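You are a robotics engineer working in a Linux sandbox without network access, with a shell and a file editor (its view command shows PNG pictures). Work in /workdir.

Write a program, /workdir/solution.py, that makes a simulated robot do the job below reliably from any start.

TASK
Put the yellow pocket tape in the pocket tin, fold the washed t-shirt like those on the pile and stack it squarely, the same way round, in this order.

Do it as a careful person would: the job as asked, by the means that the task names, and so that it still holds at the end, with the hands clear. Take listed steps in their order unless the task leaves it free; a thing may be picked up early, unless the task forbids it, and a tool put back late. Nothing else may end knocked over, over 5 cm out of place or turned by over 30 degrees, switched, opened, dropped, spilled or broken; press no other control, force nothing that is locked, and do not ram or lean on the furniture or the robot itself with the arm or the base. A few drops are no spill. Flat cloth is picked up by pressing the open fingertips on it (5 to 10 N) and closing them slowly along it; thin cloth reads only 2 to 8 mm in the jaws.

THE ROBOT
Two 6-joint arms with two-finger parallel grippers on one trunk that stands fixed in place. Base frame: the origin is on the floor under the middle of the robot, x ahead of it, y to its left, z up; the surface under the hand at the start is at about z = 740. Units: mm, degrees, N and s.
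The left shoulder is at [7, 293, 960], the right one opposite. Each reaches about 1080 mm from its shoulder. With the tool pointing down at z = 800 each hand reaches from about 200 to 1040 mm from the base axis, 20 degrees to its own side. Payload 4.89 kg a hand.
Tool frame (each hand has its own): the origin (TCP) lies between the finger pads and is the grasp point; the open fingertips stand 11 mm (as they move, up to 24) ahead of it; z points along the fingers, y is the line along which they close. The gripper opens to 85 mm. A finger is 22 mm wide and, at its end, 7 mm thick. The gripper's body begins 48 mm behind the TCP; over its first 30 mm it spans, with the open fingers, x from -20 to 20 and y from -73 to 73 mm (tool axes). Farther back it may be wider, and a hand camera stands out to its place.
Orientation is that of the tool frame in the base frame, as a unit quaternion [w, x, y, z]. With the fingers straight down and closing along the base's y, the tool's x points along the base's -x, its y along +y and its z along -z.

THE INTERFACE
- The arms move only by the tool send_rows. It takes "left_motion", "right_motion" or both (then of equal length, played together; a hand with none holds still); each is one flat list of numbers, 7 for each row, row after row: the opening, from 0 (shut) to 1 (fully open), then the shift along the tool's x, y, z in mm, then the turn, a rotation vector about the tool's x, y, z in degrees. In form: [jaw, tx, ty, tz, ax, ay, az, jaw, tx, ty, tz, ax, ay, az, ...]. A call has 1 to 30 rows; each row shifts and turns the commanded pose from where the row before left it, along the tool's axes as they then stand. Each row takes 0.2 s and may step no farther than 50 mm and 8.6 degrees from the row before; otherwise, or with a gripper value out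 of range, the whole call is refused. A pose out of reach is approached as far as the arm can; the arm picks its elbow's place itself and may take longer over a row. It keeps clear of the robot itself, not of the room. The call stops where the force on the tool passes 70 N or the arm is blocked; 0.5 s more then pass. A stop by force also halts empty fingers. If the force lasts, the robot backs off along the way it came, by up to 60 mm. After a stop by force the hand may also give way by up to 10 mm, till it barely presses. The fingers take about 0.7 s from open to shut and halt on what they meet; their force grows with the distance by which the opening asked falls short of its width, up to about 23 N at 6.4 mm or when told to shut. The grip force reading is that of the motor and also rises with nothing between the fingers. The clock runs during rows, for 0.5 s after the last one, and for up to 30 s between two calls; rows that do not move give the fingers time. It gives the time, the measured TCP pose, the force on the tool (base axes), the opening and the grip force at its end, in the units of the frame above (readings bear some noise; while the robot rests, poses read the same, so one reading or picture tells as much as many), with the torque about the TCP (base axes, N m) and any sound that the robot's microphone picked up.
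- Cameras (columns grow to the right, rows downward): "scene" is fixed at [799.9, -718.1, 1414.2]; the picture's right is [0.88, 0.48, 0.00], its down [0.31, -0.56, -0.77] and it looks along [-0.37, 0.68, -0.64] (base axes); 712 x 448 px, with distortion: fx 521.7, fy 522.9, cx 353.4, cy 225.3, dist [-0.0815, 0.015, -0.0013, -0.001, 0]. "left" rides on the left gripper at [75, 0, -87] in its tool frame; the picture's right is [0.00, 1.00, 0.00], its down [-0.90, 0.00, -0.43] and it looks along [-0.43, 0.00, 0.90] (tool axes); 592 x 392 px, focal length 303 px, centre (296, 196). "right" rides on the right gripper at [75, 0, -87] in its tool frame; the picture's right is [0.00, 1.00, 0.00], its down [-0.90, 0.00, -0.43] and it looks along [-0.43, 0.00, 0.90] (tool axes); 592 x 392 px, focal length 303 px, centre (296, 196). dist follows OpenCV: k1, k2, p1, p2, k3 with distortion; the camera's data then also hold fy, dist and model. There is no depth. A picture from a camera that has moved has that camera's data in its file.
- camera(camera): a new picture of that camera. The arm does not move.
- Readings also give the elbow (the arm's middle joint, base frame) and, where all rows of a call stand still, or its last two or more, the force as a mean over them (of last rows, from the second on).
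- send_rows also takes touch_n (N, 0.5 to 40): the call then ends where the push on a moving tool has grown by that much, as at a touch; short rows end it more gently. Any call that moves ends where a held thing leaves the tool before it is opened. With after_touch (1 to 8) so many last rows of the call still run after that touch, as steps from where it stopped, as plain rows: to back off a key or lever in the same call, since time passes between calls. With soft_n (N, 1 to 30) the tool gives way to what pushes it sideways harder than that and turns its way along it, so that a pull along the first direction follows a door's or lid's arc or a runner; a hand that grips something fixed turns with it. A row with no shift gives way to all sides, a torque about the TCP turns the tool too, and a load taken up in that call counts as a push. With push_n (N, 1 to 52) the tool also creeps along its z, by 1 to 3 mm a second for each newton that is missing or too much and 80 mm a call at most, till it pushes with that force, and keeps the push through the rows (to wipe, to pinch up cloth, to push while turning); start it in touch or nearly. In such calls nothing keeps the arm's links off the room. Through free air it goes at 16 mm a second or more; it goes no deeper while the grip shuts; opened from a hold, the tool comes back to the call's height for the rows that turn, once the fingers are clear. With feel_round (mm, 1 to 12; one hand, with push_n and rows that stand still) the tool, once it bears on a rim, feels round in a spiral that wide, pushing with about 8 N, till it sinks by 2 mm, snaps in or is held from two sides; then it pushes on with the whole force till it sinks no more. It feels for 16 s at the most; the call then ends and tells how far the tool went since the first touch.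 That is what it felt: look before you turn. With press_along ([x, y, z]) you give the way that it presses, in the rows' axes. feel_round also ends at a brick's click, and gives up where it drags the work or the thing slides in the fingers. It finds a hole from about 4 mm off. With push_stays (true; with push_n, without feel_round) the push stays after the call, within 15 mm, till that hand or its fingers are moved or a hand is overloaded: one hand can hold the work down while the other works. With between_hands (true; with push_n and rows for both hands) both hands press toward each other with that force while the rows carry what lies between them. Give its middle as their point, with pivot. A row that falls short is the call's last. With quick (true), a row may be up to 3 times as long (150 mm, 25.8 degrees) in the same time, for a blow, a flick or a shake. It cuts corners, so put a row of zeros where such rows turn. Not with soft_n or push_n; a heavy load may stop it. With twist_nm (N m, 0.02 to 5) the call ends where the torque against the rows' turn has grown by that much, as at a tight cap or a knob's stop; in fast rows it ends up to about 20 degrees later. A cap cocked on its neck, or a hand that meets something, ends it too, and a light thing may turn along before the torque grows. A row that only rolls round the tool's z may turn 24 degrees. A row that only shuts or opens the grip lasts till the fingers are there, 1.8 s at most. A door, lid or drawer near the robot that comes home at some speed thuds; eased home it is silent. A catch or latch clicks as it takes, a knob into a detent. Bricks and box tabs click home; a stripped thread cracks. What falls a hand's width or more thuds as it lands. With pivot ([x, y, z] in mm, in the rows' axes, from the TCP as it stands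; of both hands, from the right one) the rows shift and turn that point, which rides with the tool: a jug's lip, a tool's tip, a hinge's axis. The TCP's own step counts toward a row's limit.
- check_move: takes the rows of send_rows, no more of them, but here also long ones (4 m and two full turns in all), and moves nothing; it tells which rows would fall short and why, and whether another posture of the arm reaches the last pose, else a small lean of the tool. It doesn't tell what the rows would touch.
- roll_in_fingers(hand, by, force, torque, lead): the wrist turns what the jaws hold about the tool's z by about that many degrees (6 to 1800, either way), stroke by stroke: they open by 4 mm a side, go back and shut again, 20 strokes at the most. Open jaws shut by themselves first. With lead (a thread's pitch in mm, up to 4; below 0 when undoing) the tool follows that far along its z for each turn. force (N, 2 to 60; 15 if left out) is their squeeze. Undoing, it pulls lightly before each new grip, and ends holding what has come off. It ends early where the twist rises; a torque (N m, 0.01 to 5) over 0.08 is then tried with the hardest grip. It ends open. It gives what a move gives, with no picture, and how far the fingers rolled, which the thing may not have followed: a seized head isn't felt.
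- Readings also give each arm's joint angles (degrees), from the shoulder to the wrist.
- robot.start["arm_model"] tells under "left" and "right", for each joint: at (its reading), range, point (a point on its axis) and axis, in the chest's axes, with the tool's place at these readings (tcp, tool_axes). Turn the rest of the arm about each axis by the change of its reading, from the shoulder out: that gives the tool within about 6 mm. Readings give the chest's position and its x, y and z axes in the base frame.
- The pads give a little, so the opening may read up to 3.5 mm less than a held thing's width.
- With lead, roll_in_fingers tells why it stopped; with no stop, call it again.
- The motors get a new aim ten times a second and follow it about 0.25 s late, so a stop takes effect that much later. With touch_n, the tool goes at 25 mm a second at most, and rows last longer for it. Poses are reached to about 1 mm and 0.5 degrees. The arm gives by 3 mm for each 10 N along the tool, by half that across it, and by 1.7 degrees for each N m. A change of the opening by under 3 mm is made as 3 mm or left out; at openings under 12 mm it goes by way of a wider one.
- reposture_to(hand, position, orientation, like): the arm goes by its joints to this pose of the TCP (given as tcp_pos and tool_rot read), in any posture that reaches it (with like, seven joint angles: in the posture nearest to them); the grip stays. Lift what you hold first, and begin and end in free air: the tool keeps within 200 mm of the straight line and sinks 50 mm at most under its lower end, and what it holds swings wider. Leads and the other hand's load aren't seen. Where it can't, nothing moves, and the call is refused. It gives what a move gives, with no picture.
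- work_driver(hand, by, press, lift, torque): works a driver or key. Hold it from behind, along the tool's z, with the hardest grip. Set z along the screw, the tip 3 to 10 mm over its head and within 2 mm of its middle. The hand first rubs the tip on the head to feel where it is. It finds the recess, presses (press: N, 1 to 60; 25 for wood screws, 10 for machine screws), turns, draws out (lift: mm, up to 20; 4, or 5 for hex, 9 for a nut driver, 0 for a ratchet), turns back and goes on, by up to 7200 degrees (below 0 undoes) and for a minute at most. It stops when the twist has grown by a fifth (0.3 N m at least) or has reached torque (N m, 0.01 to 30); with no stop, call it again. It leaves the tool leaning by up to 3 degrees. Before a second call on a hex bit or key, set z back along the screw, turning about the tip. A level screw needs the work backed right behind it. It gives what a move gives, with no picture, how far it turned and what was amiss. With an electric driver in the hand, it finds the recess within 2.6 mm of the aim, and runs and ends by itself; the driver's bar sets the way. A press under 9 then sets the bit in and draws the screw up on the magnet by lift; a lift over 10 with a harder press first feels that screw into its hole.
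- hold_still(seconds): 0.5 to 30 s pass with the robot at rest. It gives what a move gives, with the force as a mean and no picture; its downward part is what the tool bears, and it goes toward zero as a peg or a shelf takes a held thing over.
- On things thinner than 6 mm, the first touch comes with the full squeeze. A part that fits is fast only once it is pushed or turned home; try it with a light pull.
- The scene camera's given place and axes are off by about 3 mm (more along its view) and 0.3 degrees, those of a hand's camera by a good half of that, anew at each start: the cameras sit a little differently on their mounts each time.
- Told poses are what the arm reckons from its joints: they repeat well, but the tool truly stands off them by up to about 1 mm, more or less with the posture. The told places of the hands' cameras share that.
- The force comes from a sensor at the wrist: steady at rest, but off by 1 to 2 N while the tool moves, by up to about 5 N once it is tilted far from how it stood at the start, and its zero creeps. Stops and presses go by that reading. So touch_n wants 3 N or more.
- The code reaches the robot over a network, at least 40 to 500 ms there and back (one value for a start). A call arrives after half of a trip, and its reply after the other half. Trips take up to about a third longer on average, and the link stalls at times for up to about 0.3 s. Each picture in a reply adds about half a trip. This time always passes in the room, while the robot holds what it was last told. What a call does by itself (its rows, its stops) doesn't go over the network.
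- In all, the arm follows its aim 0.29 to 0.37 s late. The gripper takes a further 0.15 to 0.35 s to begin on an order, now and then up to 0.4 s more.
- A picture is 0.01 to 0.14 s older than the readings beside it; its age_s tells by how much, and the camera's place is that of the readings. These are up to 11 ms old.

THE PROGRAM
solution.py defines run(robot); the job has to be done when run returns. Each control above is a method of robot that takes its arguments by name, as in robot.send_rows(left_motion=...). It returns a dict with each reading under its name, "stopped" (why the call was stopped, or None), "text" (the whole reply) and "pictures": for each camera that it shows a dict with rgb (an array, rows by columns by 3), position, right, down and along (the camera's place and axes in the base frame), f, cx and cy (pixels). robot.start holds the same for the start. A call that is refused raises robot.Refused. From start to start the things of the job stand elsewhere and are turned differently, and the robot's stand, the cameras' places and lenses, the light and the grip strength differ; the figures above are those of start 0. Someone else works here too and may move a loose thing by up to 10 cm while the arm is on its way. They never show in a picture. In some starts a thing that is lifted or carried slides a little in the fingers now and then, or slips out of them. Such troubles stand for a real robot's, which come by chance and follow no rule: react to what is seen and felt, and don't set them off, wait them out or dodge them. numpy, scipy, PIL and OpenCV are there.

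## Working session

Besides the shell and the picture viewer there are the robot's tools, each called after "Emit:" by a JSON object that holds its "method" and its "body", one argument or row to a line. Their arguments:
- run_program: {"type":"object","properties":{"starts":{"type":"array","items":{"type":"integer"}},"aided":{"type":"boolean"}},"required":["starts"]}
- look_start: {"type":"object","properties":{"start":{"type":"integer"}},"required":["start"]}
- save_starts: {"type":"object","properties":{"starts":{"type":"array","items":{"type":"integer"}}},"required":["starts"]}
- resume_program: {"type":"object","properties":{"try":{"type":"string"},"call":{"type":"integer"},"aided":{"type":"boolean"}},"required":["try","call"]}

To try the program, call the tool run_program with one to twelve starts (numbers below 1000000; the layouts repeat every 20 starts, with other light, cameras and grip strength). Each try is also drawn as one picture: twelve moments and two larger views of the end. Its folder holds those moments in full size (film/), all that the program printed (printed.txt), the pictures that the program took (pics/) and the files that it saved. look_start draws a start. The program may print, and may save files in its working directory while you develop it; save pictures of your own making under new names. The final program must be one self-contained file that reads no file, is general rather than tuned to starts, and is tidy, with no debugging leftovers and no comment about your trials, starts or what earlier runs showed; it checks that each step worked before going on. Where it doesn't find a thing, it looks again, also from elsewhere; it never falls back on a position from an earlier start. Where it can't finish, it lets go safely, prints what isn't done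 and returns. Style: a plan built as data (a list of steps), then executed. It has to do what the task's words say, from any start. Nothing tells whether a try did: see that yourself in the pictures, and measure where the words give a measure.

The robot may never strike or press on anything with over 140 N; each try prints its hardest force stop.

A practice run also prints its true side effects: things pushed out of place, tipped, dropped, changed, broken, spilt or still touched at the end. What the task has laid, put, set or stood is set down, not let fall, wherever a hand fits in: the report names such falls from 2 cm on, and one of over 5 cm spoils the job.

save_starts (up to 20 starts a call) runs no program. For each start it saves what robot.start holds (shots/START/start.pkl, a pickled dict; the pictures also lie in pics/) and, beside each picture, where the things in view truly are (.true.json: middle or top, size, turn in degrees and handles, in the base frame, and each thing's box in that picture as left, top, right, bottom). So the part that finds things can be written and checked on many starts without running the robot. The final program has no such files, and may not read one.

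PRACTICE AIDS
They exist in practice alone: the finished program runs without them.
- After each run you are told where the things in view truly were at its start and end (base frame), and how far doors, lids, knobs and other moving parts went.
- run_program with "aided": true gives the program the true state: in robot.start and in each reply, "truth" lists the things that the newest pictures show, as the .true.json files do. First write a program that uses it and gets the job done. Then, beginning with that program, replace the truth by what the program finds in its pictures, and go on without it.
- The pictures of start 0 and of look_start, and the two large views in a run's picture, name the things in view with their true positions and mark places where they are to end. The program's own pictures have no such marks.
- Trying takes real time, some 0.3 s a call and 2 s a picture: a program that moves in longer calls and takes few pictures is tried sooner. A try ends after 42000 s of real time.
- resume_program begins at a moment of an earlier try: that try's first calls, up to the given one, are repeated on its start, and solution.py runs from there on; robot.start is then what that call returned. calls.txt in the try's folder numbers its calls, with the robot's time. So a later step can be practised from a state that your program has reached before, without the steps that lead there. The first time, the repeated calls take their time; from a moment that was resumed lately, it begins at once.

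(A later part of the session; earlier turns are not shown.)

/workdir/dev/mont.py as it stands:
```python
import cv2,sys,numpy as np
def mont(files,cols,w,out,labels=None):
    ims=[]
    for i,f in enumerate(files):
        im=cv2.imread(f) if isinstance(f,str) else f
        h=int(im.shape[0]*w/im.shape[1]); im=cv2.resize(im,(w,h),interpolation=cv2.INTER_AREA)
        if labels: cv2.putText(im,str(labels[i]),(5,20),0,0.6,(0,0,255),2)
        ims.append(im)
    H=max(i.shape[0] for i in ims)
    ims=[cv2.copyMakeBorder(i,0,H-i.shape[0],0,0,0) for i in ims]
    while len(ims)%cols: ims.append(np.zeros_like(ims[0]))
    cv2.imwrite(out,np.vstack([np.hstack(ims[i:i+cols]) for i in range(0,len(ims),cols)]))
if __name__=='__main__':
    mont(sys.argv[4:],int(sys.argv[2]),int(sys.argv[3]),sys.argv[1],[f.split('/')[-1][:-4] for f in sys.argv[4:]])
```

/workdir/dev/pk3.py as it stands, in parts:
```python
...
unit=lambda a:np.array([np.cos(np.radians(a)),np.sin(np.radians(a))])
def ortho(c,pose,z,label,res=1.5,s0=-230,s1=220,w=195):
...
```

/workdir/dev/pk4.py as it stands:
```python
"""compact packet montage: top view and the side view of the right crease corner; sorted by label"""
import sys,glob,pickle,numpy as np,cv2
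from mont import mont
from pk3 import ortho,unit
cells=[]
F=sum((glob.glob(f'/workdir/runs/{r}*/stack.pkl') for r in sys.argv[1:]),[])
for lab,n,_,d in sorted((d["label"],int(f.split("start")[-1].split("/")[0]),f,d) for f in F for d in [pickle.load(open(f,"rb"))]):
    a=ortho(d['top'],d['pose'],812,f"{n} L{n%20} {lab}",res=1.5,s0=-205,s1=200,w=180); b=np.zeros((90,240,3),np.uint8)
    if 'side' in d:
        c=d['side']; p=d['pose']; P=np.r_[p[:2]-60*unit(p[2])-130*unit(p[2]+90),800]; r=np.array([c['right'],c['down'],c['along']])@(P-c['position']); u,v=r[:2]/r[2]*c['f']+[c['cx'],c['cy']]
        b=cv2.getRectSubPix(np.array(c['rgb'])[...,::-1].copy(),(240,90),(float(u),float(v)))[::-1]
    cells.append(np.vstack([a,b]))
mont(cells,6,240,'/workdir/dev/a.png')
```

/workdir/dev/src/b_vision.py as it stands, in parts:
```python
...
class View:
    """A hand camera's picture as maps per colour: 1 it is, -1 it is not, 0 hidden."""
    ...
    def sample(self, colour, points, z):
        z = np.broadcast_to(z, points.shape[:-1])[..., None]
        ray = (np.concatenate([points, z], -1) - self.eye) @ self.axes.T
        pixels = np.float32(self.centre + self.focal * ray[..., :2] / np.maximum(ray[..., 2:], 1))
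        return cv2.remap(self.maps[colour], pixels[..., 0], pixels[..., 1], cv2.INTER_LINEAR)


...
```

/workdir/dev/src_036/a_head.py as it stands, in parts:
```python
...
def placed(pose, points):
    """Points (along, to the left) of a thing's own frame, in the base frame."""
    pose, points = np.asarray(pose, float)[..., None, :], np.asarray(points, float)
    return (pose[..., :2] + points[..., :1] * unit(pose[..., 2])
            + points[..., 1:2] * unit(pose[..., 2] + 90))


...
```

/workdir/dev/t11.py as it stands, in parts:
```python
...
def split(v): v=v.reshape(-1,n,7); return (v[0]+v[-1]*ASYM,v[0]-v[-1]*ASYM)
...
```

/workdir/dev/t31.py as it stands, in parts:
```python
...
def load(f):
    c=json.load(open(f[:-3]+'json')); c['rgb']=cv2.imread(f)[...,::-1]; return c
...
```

View /workdir/dev/a.png

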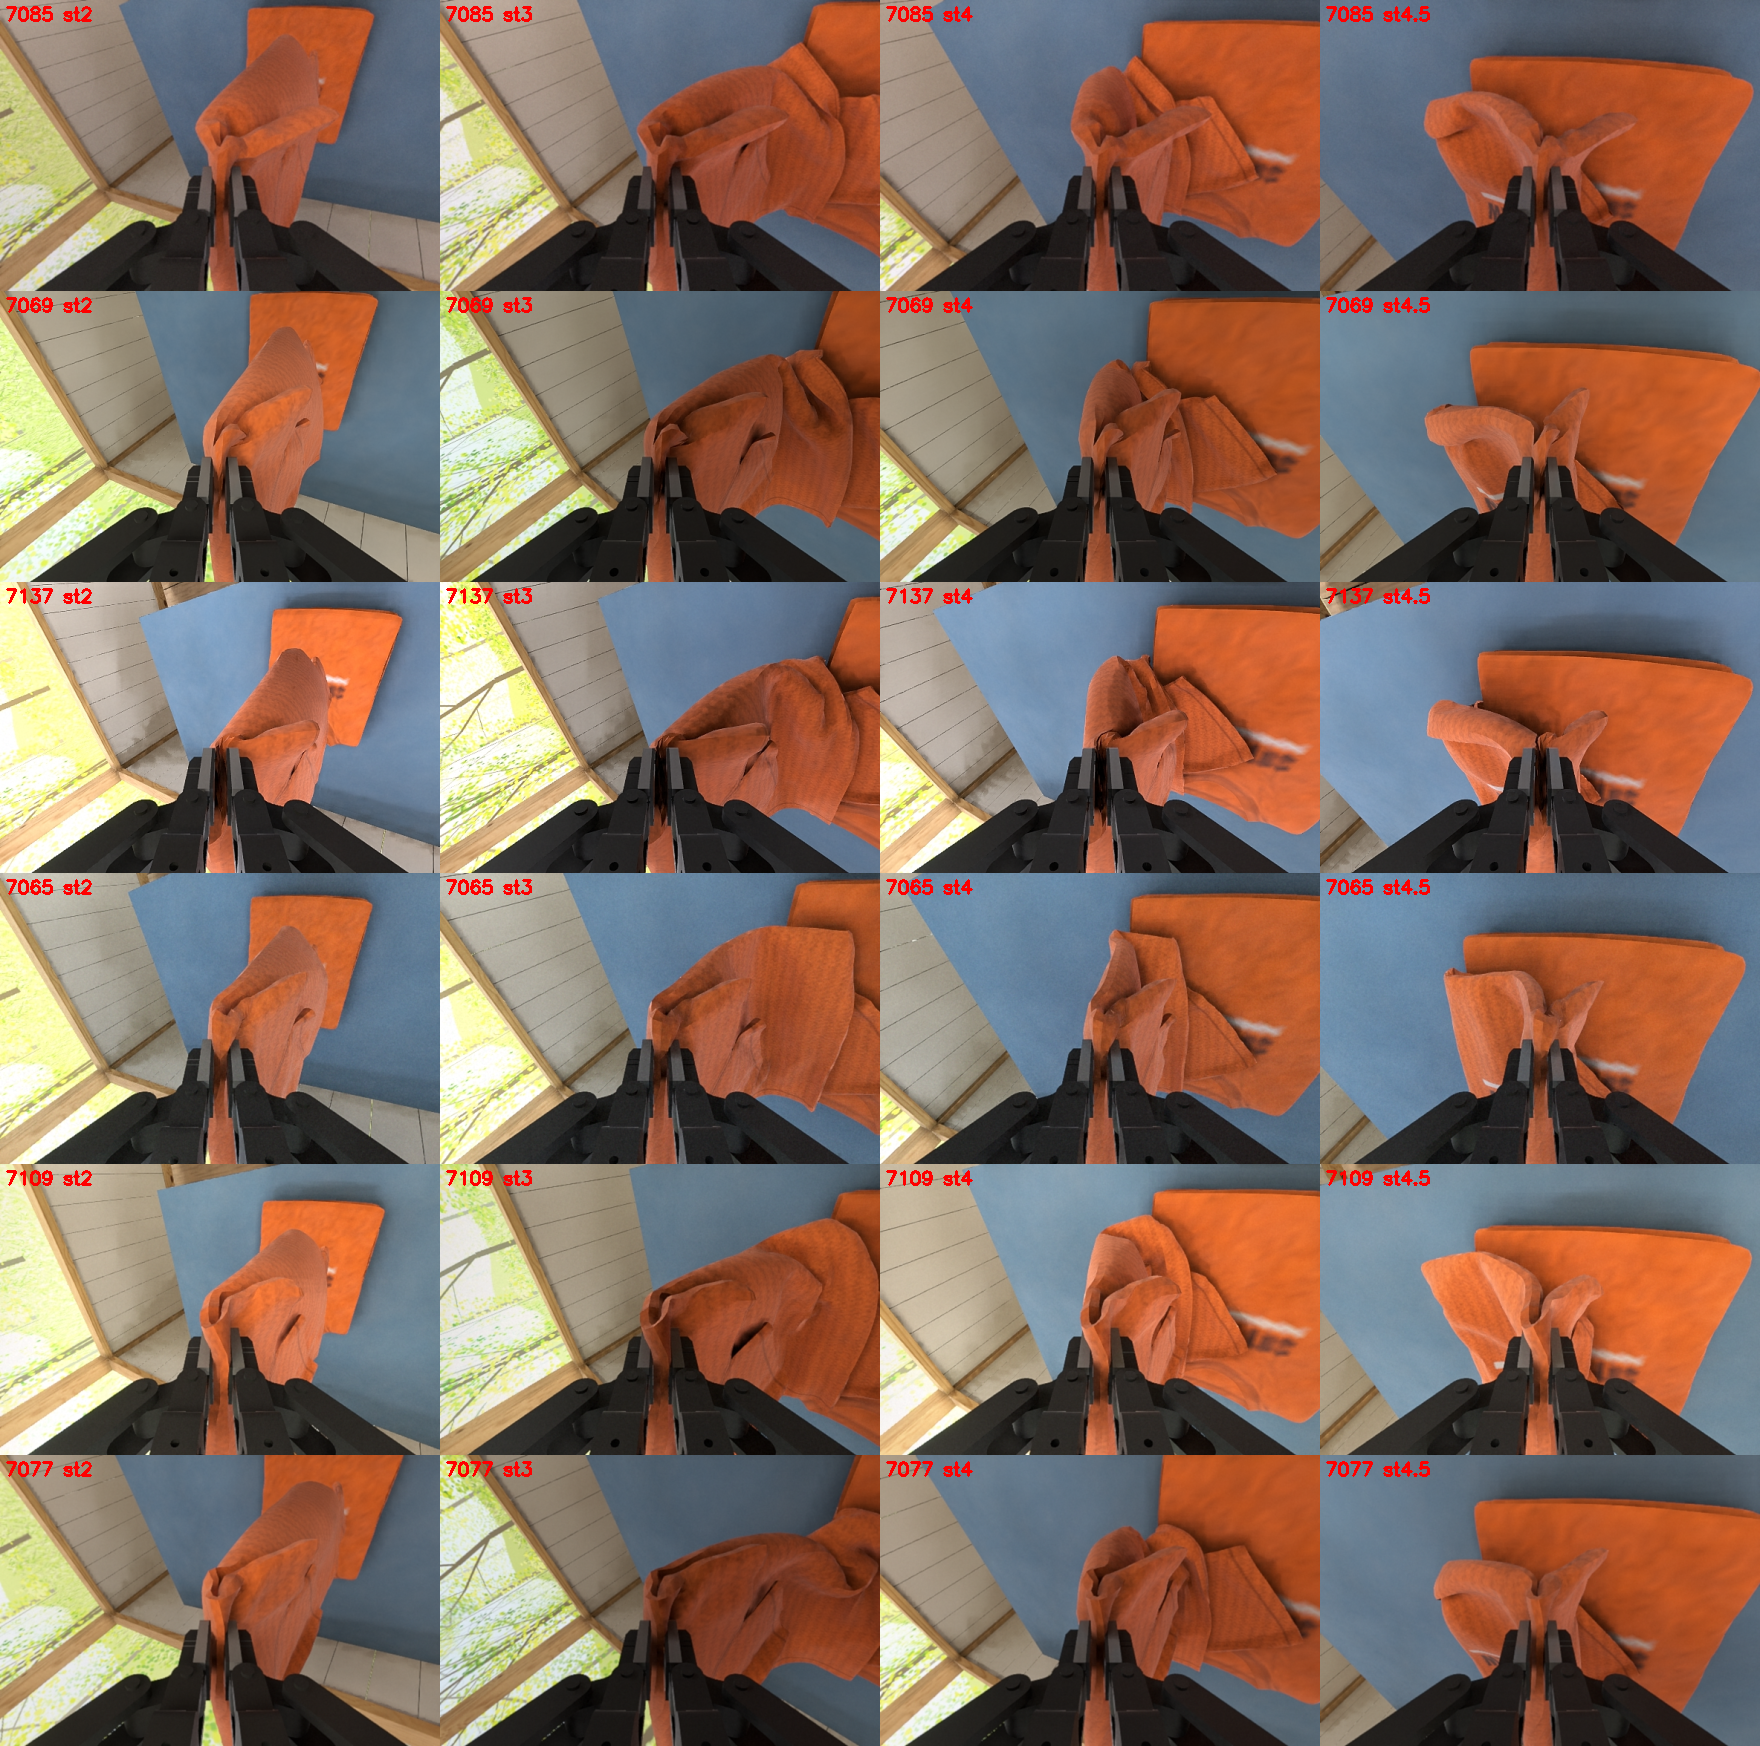

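```bash
cd /workdir/runs; for r in 018_start1 019_start1002 020_start2001 022_start3001 025_start4000 031_start7005; do d=$(ls -d ${r%%_*}_* | head -1); echo "== $d"; grep -h -A4 '^SIDE_FOLDS = Fold' $d/solution.py | cut -c1-200; grep -h '^CREASE\|np.clip(2[0-9] + \|^LABEL\|^if LABEL' $d/solution.py | cut -c1-200; done; ls 019*/stack.pkl 021*/stack.pkl 2>/dev/null | wc -l; cd ../dev; python pk4.py 020 022
```

```text
== 018_start1
SIDE_FOLDS = Fold(605, [(332, 133, 2, 0, 0), (340, -50, 513, -45, 0)],
                  [(332, 78, 513, -2.2, 0), (332, -189, 240, -2.2, 0), (332, -129, 233, -2.2, 0),
                   (332, 94, 16, 0, 0), (332, 119, 10, 0, 0)],
                  [(1, 40, 0), (2, 35, 1.5), (4, 25, 0), (6, 25, 0)])
CROSS_FOLD = Fold(200, [(320, 0, 5, -90, 0), (320, 0, 400, -90, 0)],
    return np.clip(28 + (z - TABLE) / 11, 28, 60)
== 019_start1002
SIDE_FOLDS = Fold(605, [(332, 133, 2, 0, 0), (340, -50, 513, -45, 0)],
                  [(332, 78, 513, -2.2, 0), (332, -189, 240, -2.2, 0), (332, -129, 233, -2.2, 0),
                   (332, 94, 16, 0, 0), (332, 119, 10, 0, 0)],
                  [(1, 40, 0), (2, 35, 1.5), (4, 25, 0), (6, 25, 0)])
CROSS_FOLD = Fold(200, [(320, 0, 5, -90, 0), (320, 0, 400, -90, 0)],
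    return np.clip(28 + (z - TABLE) / 11, 28, 60)
== 020_start1980
SIDE_FOLDS = Fold(thing=FOLDED, span=260, floor=PILE_TOP,
                  lift=[(498, 132, 4, 0, 0, 0), (498, 32, 503, 0, 0, 0)],
                  lay=[(-15, 80, 503, 0, 0, 0), (0, -145, 260, 0, 12, 0), (0, -90, 222, 0, 12, 0),
                       (-15, 40, 34, 0, 0, 0), (-15, 109, 18, 0, 0, 0)],
                  moves=[(1, 40, 0), (2, 35, 1.5), (6, 47, 0)], opening=0.7, thickness=5.3)
CREASE = 338                        # from its hem to the cross fold
    return np.clip(28 + (z - TABLE) / 11, 28, 60)
LABEL = ''
LABEL = 'ABC'[START // 20 % 3]
if LABEL == 'B': SIDE_FOLDS = SIDE_FOLDS._replace(moves=[(1, 40, 0), (2, 35, 1.5), (4, 25, 0), (6, 25, 0)])
== 022_start3000
SIDE_FOLDS = Fold(thing=FOLDED, span=260, floor=PILE_TOP,
                  lift=[(498, 132, 4, 0, 0, 0), (498, 32, 503, 0, 0, 0)],
                  lay=[(-19, 80, 503, 0, 0, 0), (-4, -145, 260, 0, 12, 0), (-4, -90, 222, 0, 12, 0),
                       (-19, 40, 34, 0, 0, 0), (-19, 109, 18, 0, 0, 0)],
                  moves=[(1, 40, 0), (2, 35, 1.5), (6, 47, 0)], opening=0.7, thickness=5.3)
CREASE = 338                        # from its hem to the cross fold
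    return np.clip(28 + (z - TABLE) / 11, 28, 60)
LABEL = ''
== 025_start4000
SIDE_FOLDS = Fold(thing=FOLDED, span=260, floor=PILE_TOP,
                  lift=[(498, 132, 4, 0, 0, 0), (498, 32, 503, 0, 0, 0)],
                  lay=[(-19, 80, 503, 0, 0, 0), (-4, -145, 260, 0, 12, 0), (-4, -90, 222, 0, 12, 0),
                       (-19, 40, 34, 0, 0, 0), (-19, 109, 18, 0, 0, 0)],
                  moves=[(1, 40, 0), (2, 35, 1.5), (6, 47, 0)], opening=0.7, thickness=5.3)
CREASE = 338                        # from its hem to the cross fold
    return np.clip(28 + (z - TABLE) / 11, 28, 60)
LABEL = ''
LABEL = 'BDEG'[START // 20 % 4]
== 031_start7005
SIDE_FOLDS = Fold(thing=FOLDED, span=260, floor=PILE_TOP,
                  lift=[(498, 132, 4, 0, 0, 0), (498, 32, 503, 0, 0, 0)],
                  lay=[(-19, 80, 503, 0, 0, 0), (-4, -145, 260, 0, 12, 0), (-4, -90, 222, 0, 12, 0),
                       (-19, 40, 34, 0, 0, 0), (-19, 109, 18, 0, 0, 0)],
                  moves=[(1, 40, 0), (2, 35, 1.5), (6, 47, 0)], opening=0.7, thickness=5.3)
CREASE = 338                        # from its hem to the cross fold
    return np.clip(28 + (z - TABLE) / 11, 28, 60)
LABEL = ''
LABEL = 'HS'[START // 20 % 2]
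0
```

View /workdir/dev/a.png

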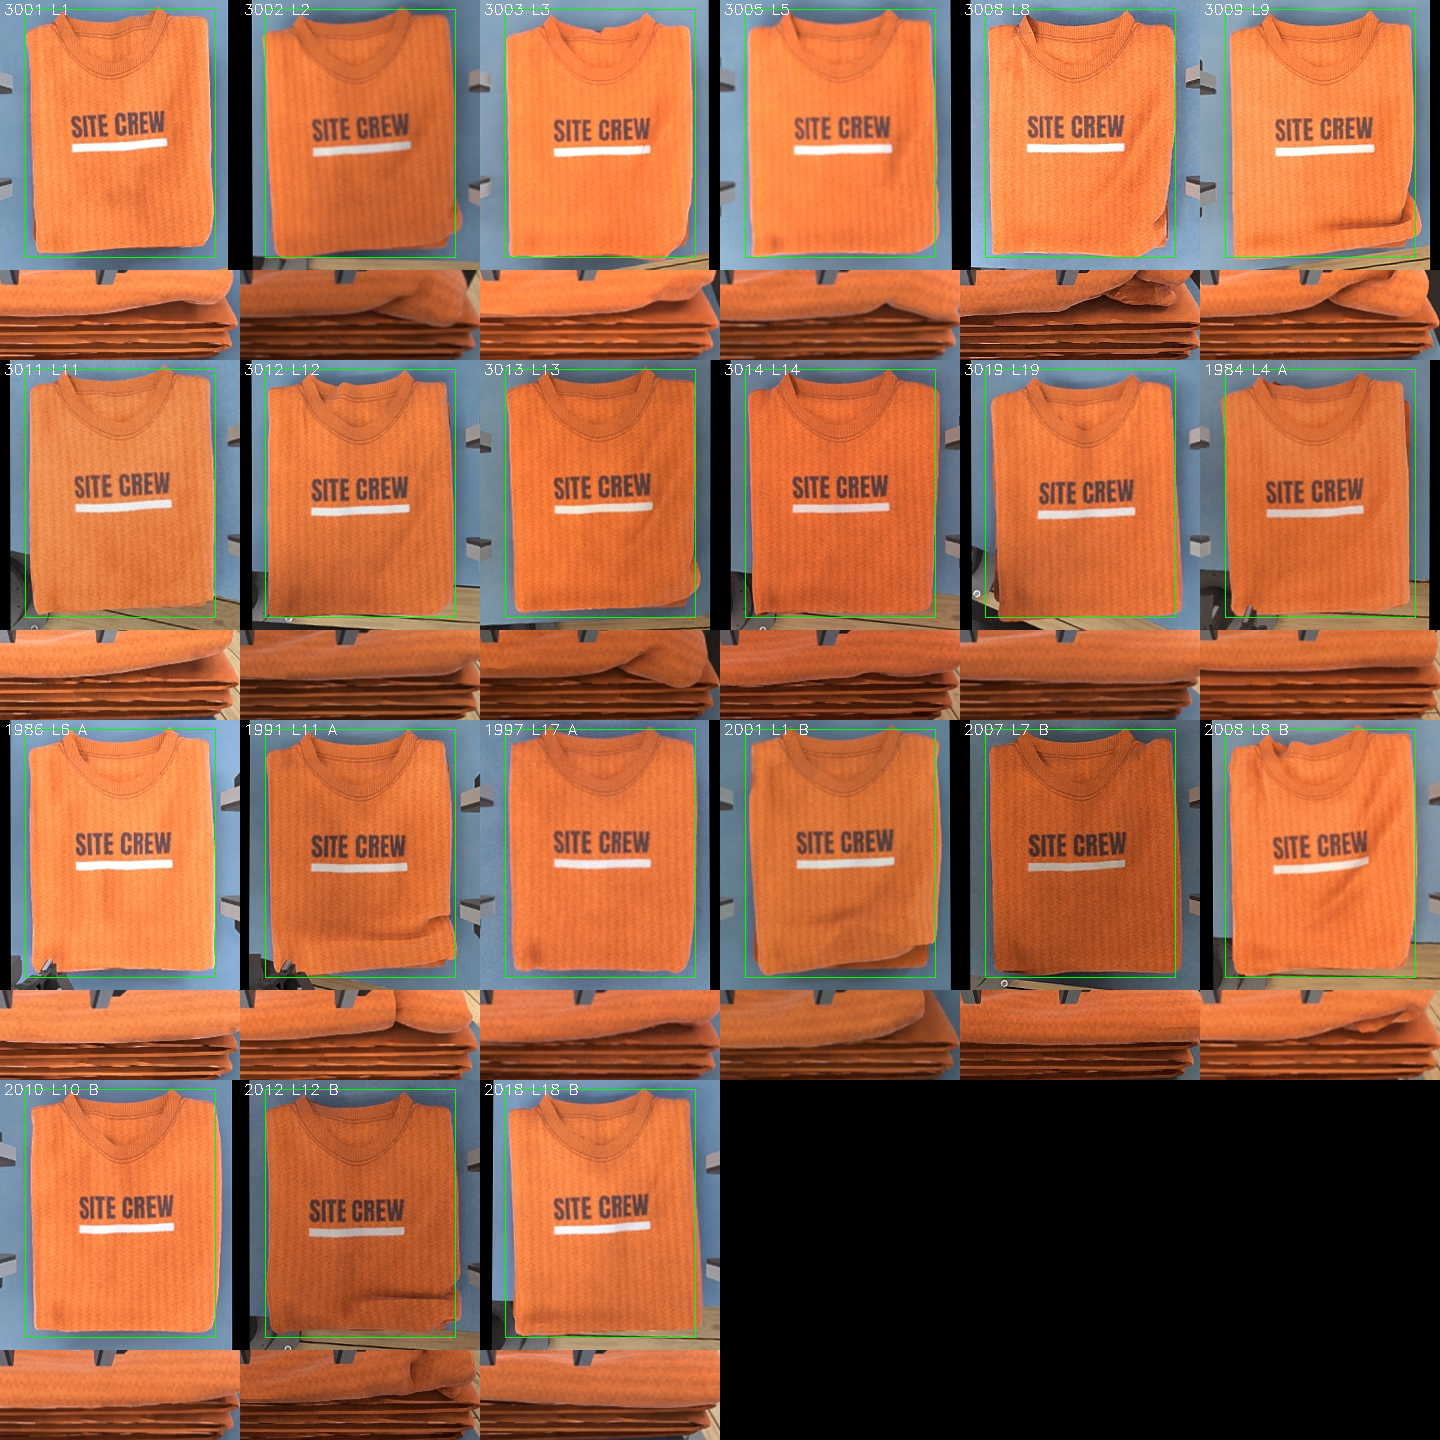

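```bash
cd /workdir/dev; python pk4.py 025 026; cp a.png b.png; cat > t50.py <<'E'
import sys,glob,pickle,numpy as np,cv2
from mont import mont
from pk3 import ortho
from t45 import *
R=[]
for f in glob.glob('/workdir/runs/03[23]_*/stops.pkl'):
    pile,S=pickle.load(open(f,'rb')); d=pickle.load(open(f.replace('stops','stack'),'rb'))
    v=View(d['top']); e=np.array([100+(v.sample('cloth',placed(d['pose'],np.array((0,-100))+np.arange(90)[:,None,None]*np.array((0,-1))+np.array([(s+k,0) for k in (-3,0,3)])),808)>0).mean(1).sum() for s in np.arange(-170,131,10)])
    ear=e[:8].max()-np.median(e[9:]); n=f.split('start')[1][:4]
    p=dict(S)[3]
    a=ortho(p,pile,805,f"{n} {d['label']} {ear:.0f}",res=1.25,s0=-205,s1=40,w=200)[:,140:]
    b=ortho(d['top'],d['pose'],812,'',res=1.25,s0=-205,s1=40,w=200)[:,205:]
    R.append((ear,np.hstack([a,b])))
R.sort(key=lambda r:r[0]); mont([r[1] for r in R],6,R[0][1].shape[1],'a.png')
E
python t50.py
```

```text
(no output)
```

View /workdir/dev/b.png

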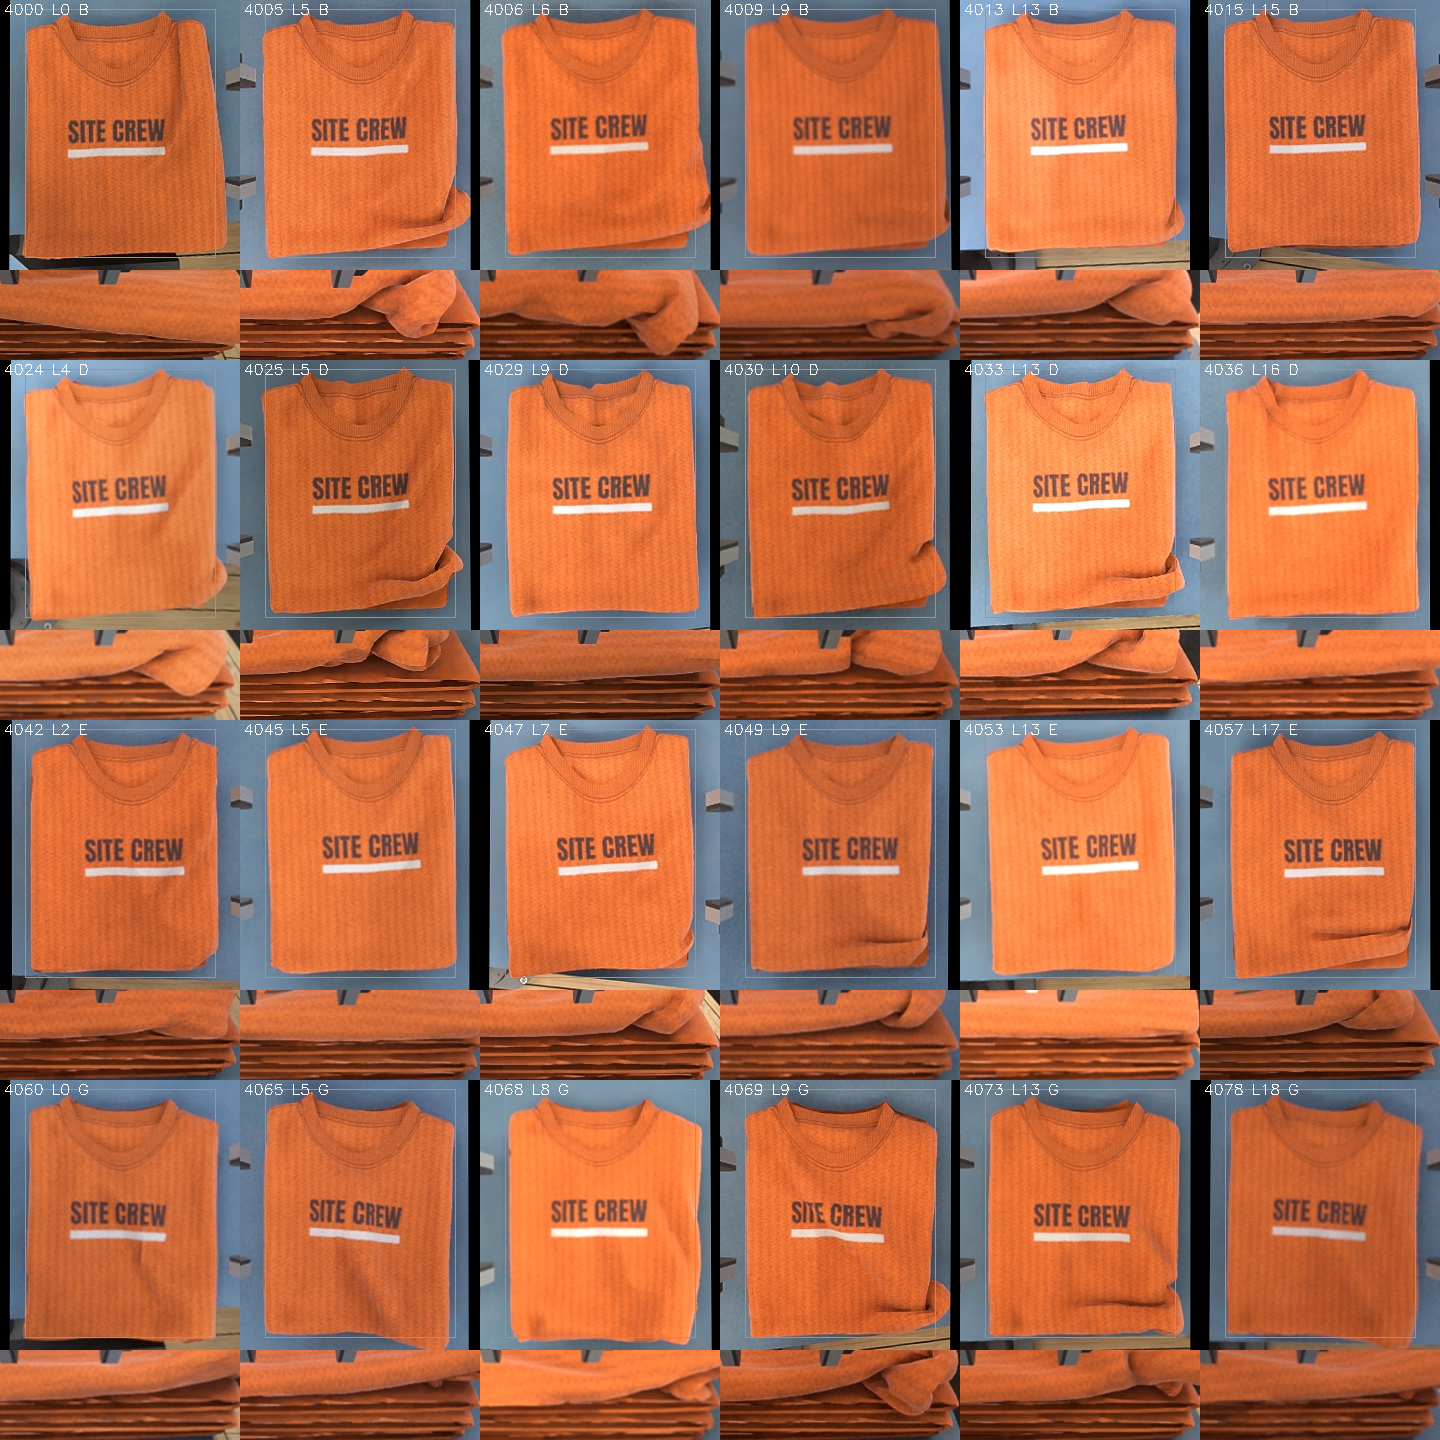

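View /workdir/dev/a.png

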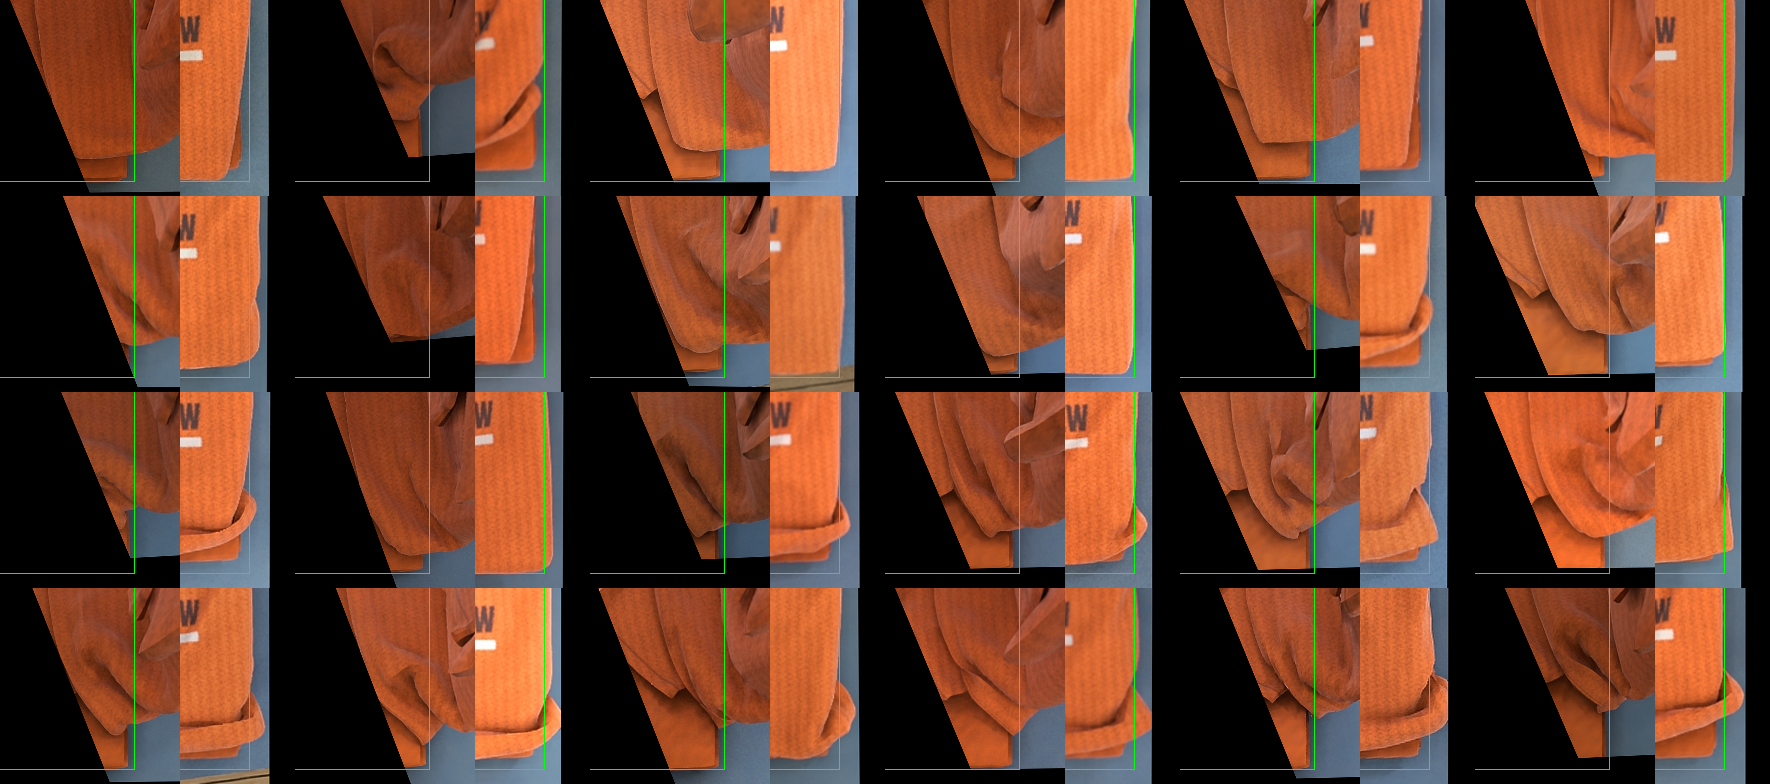

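```bash
cd /workdir/dev; cat > t51.py <<'E'
import sys,glob,json,pickle,numpy as np,cv2
from mont import mont
from pk3 import unit
cells=[];lab=[]
for n in sys.argv[1:]:
    d=f'/workdir/runs/037_start{n}'; pose=pickle.load(open(d+'/stack.pkl','rb'))['pose']
    for f,z in zip(sorted(glob.glob(d+'/pics/*scene.png'))[-4:-1],(1020,900,830)):
        c=json.load(open(f[:-3]+'json')); P=np.r_[pose[:2]-40*unit(pose[2])+(60 if z>1000 else -60)*unit(pose[2]+90),z]
        r=np.array([c['right'],c['down'],c['along']])@(P-c['position']); u,v=r[:2]/r[2]*c['f']+[c['cx'],c['cy']]
        w=int(560*c['f']/r[2]); im=cv2.copyMakeBorder(cv2.imread(f),500,500,500,500,0)
        cells.append(cv2.getRectSubPix(im,(w,w),(float(u+500),float(v+500)))); lab.append(n)
mont(cells,6,300,'a.png',lab)
E
python t51.py 7400 7413 7417 7419 7401 7404 7405 7406 7408 7409 7410 7412
```

```text
(no output)
```

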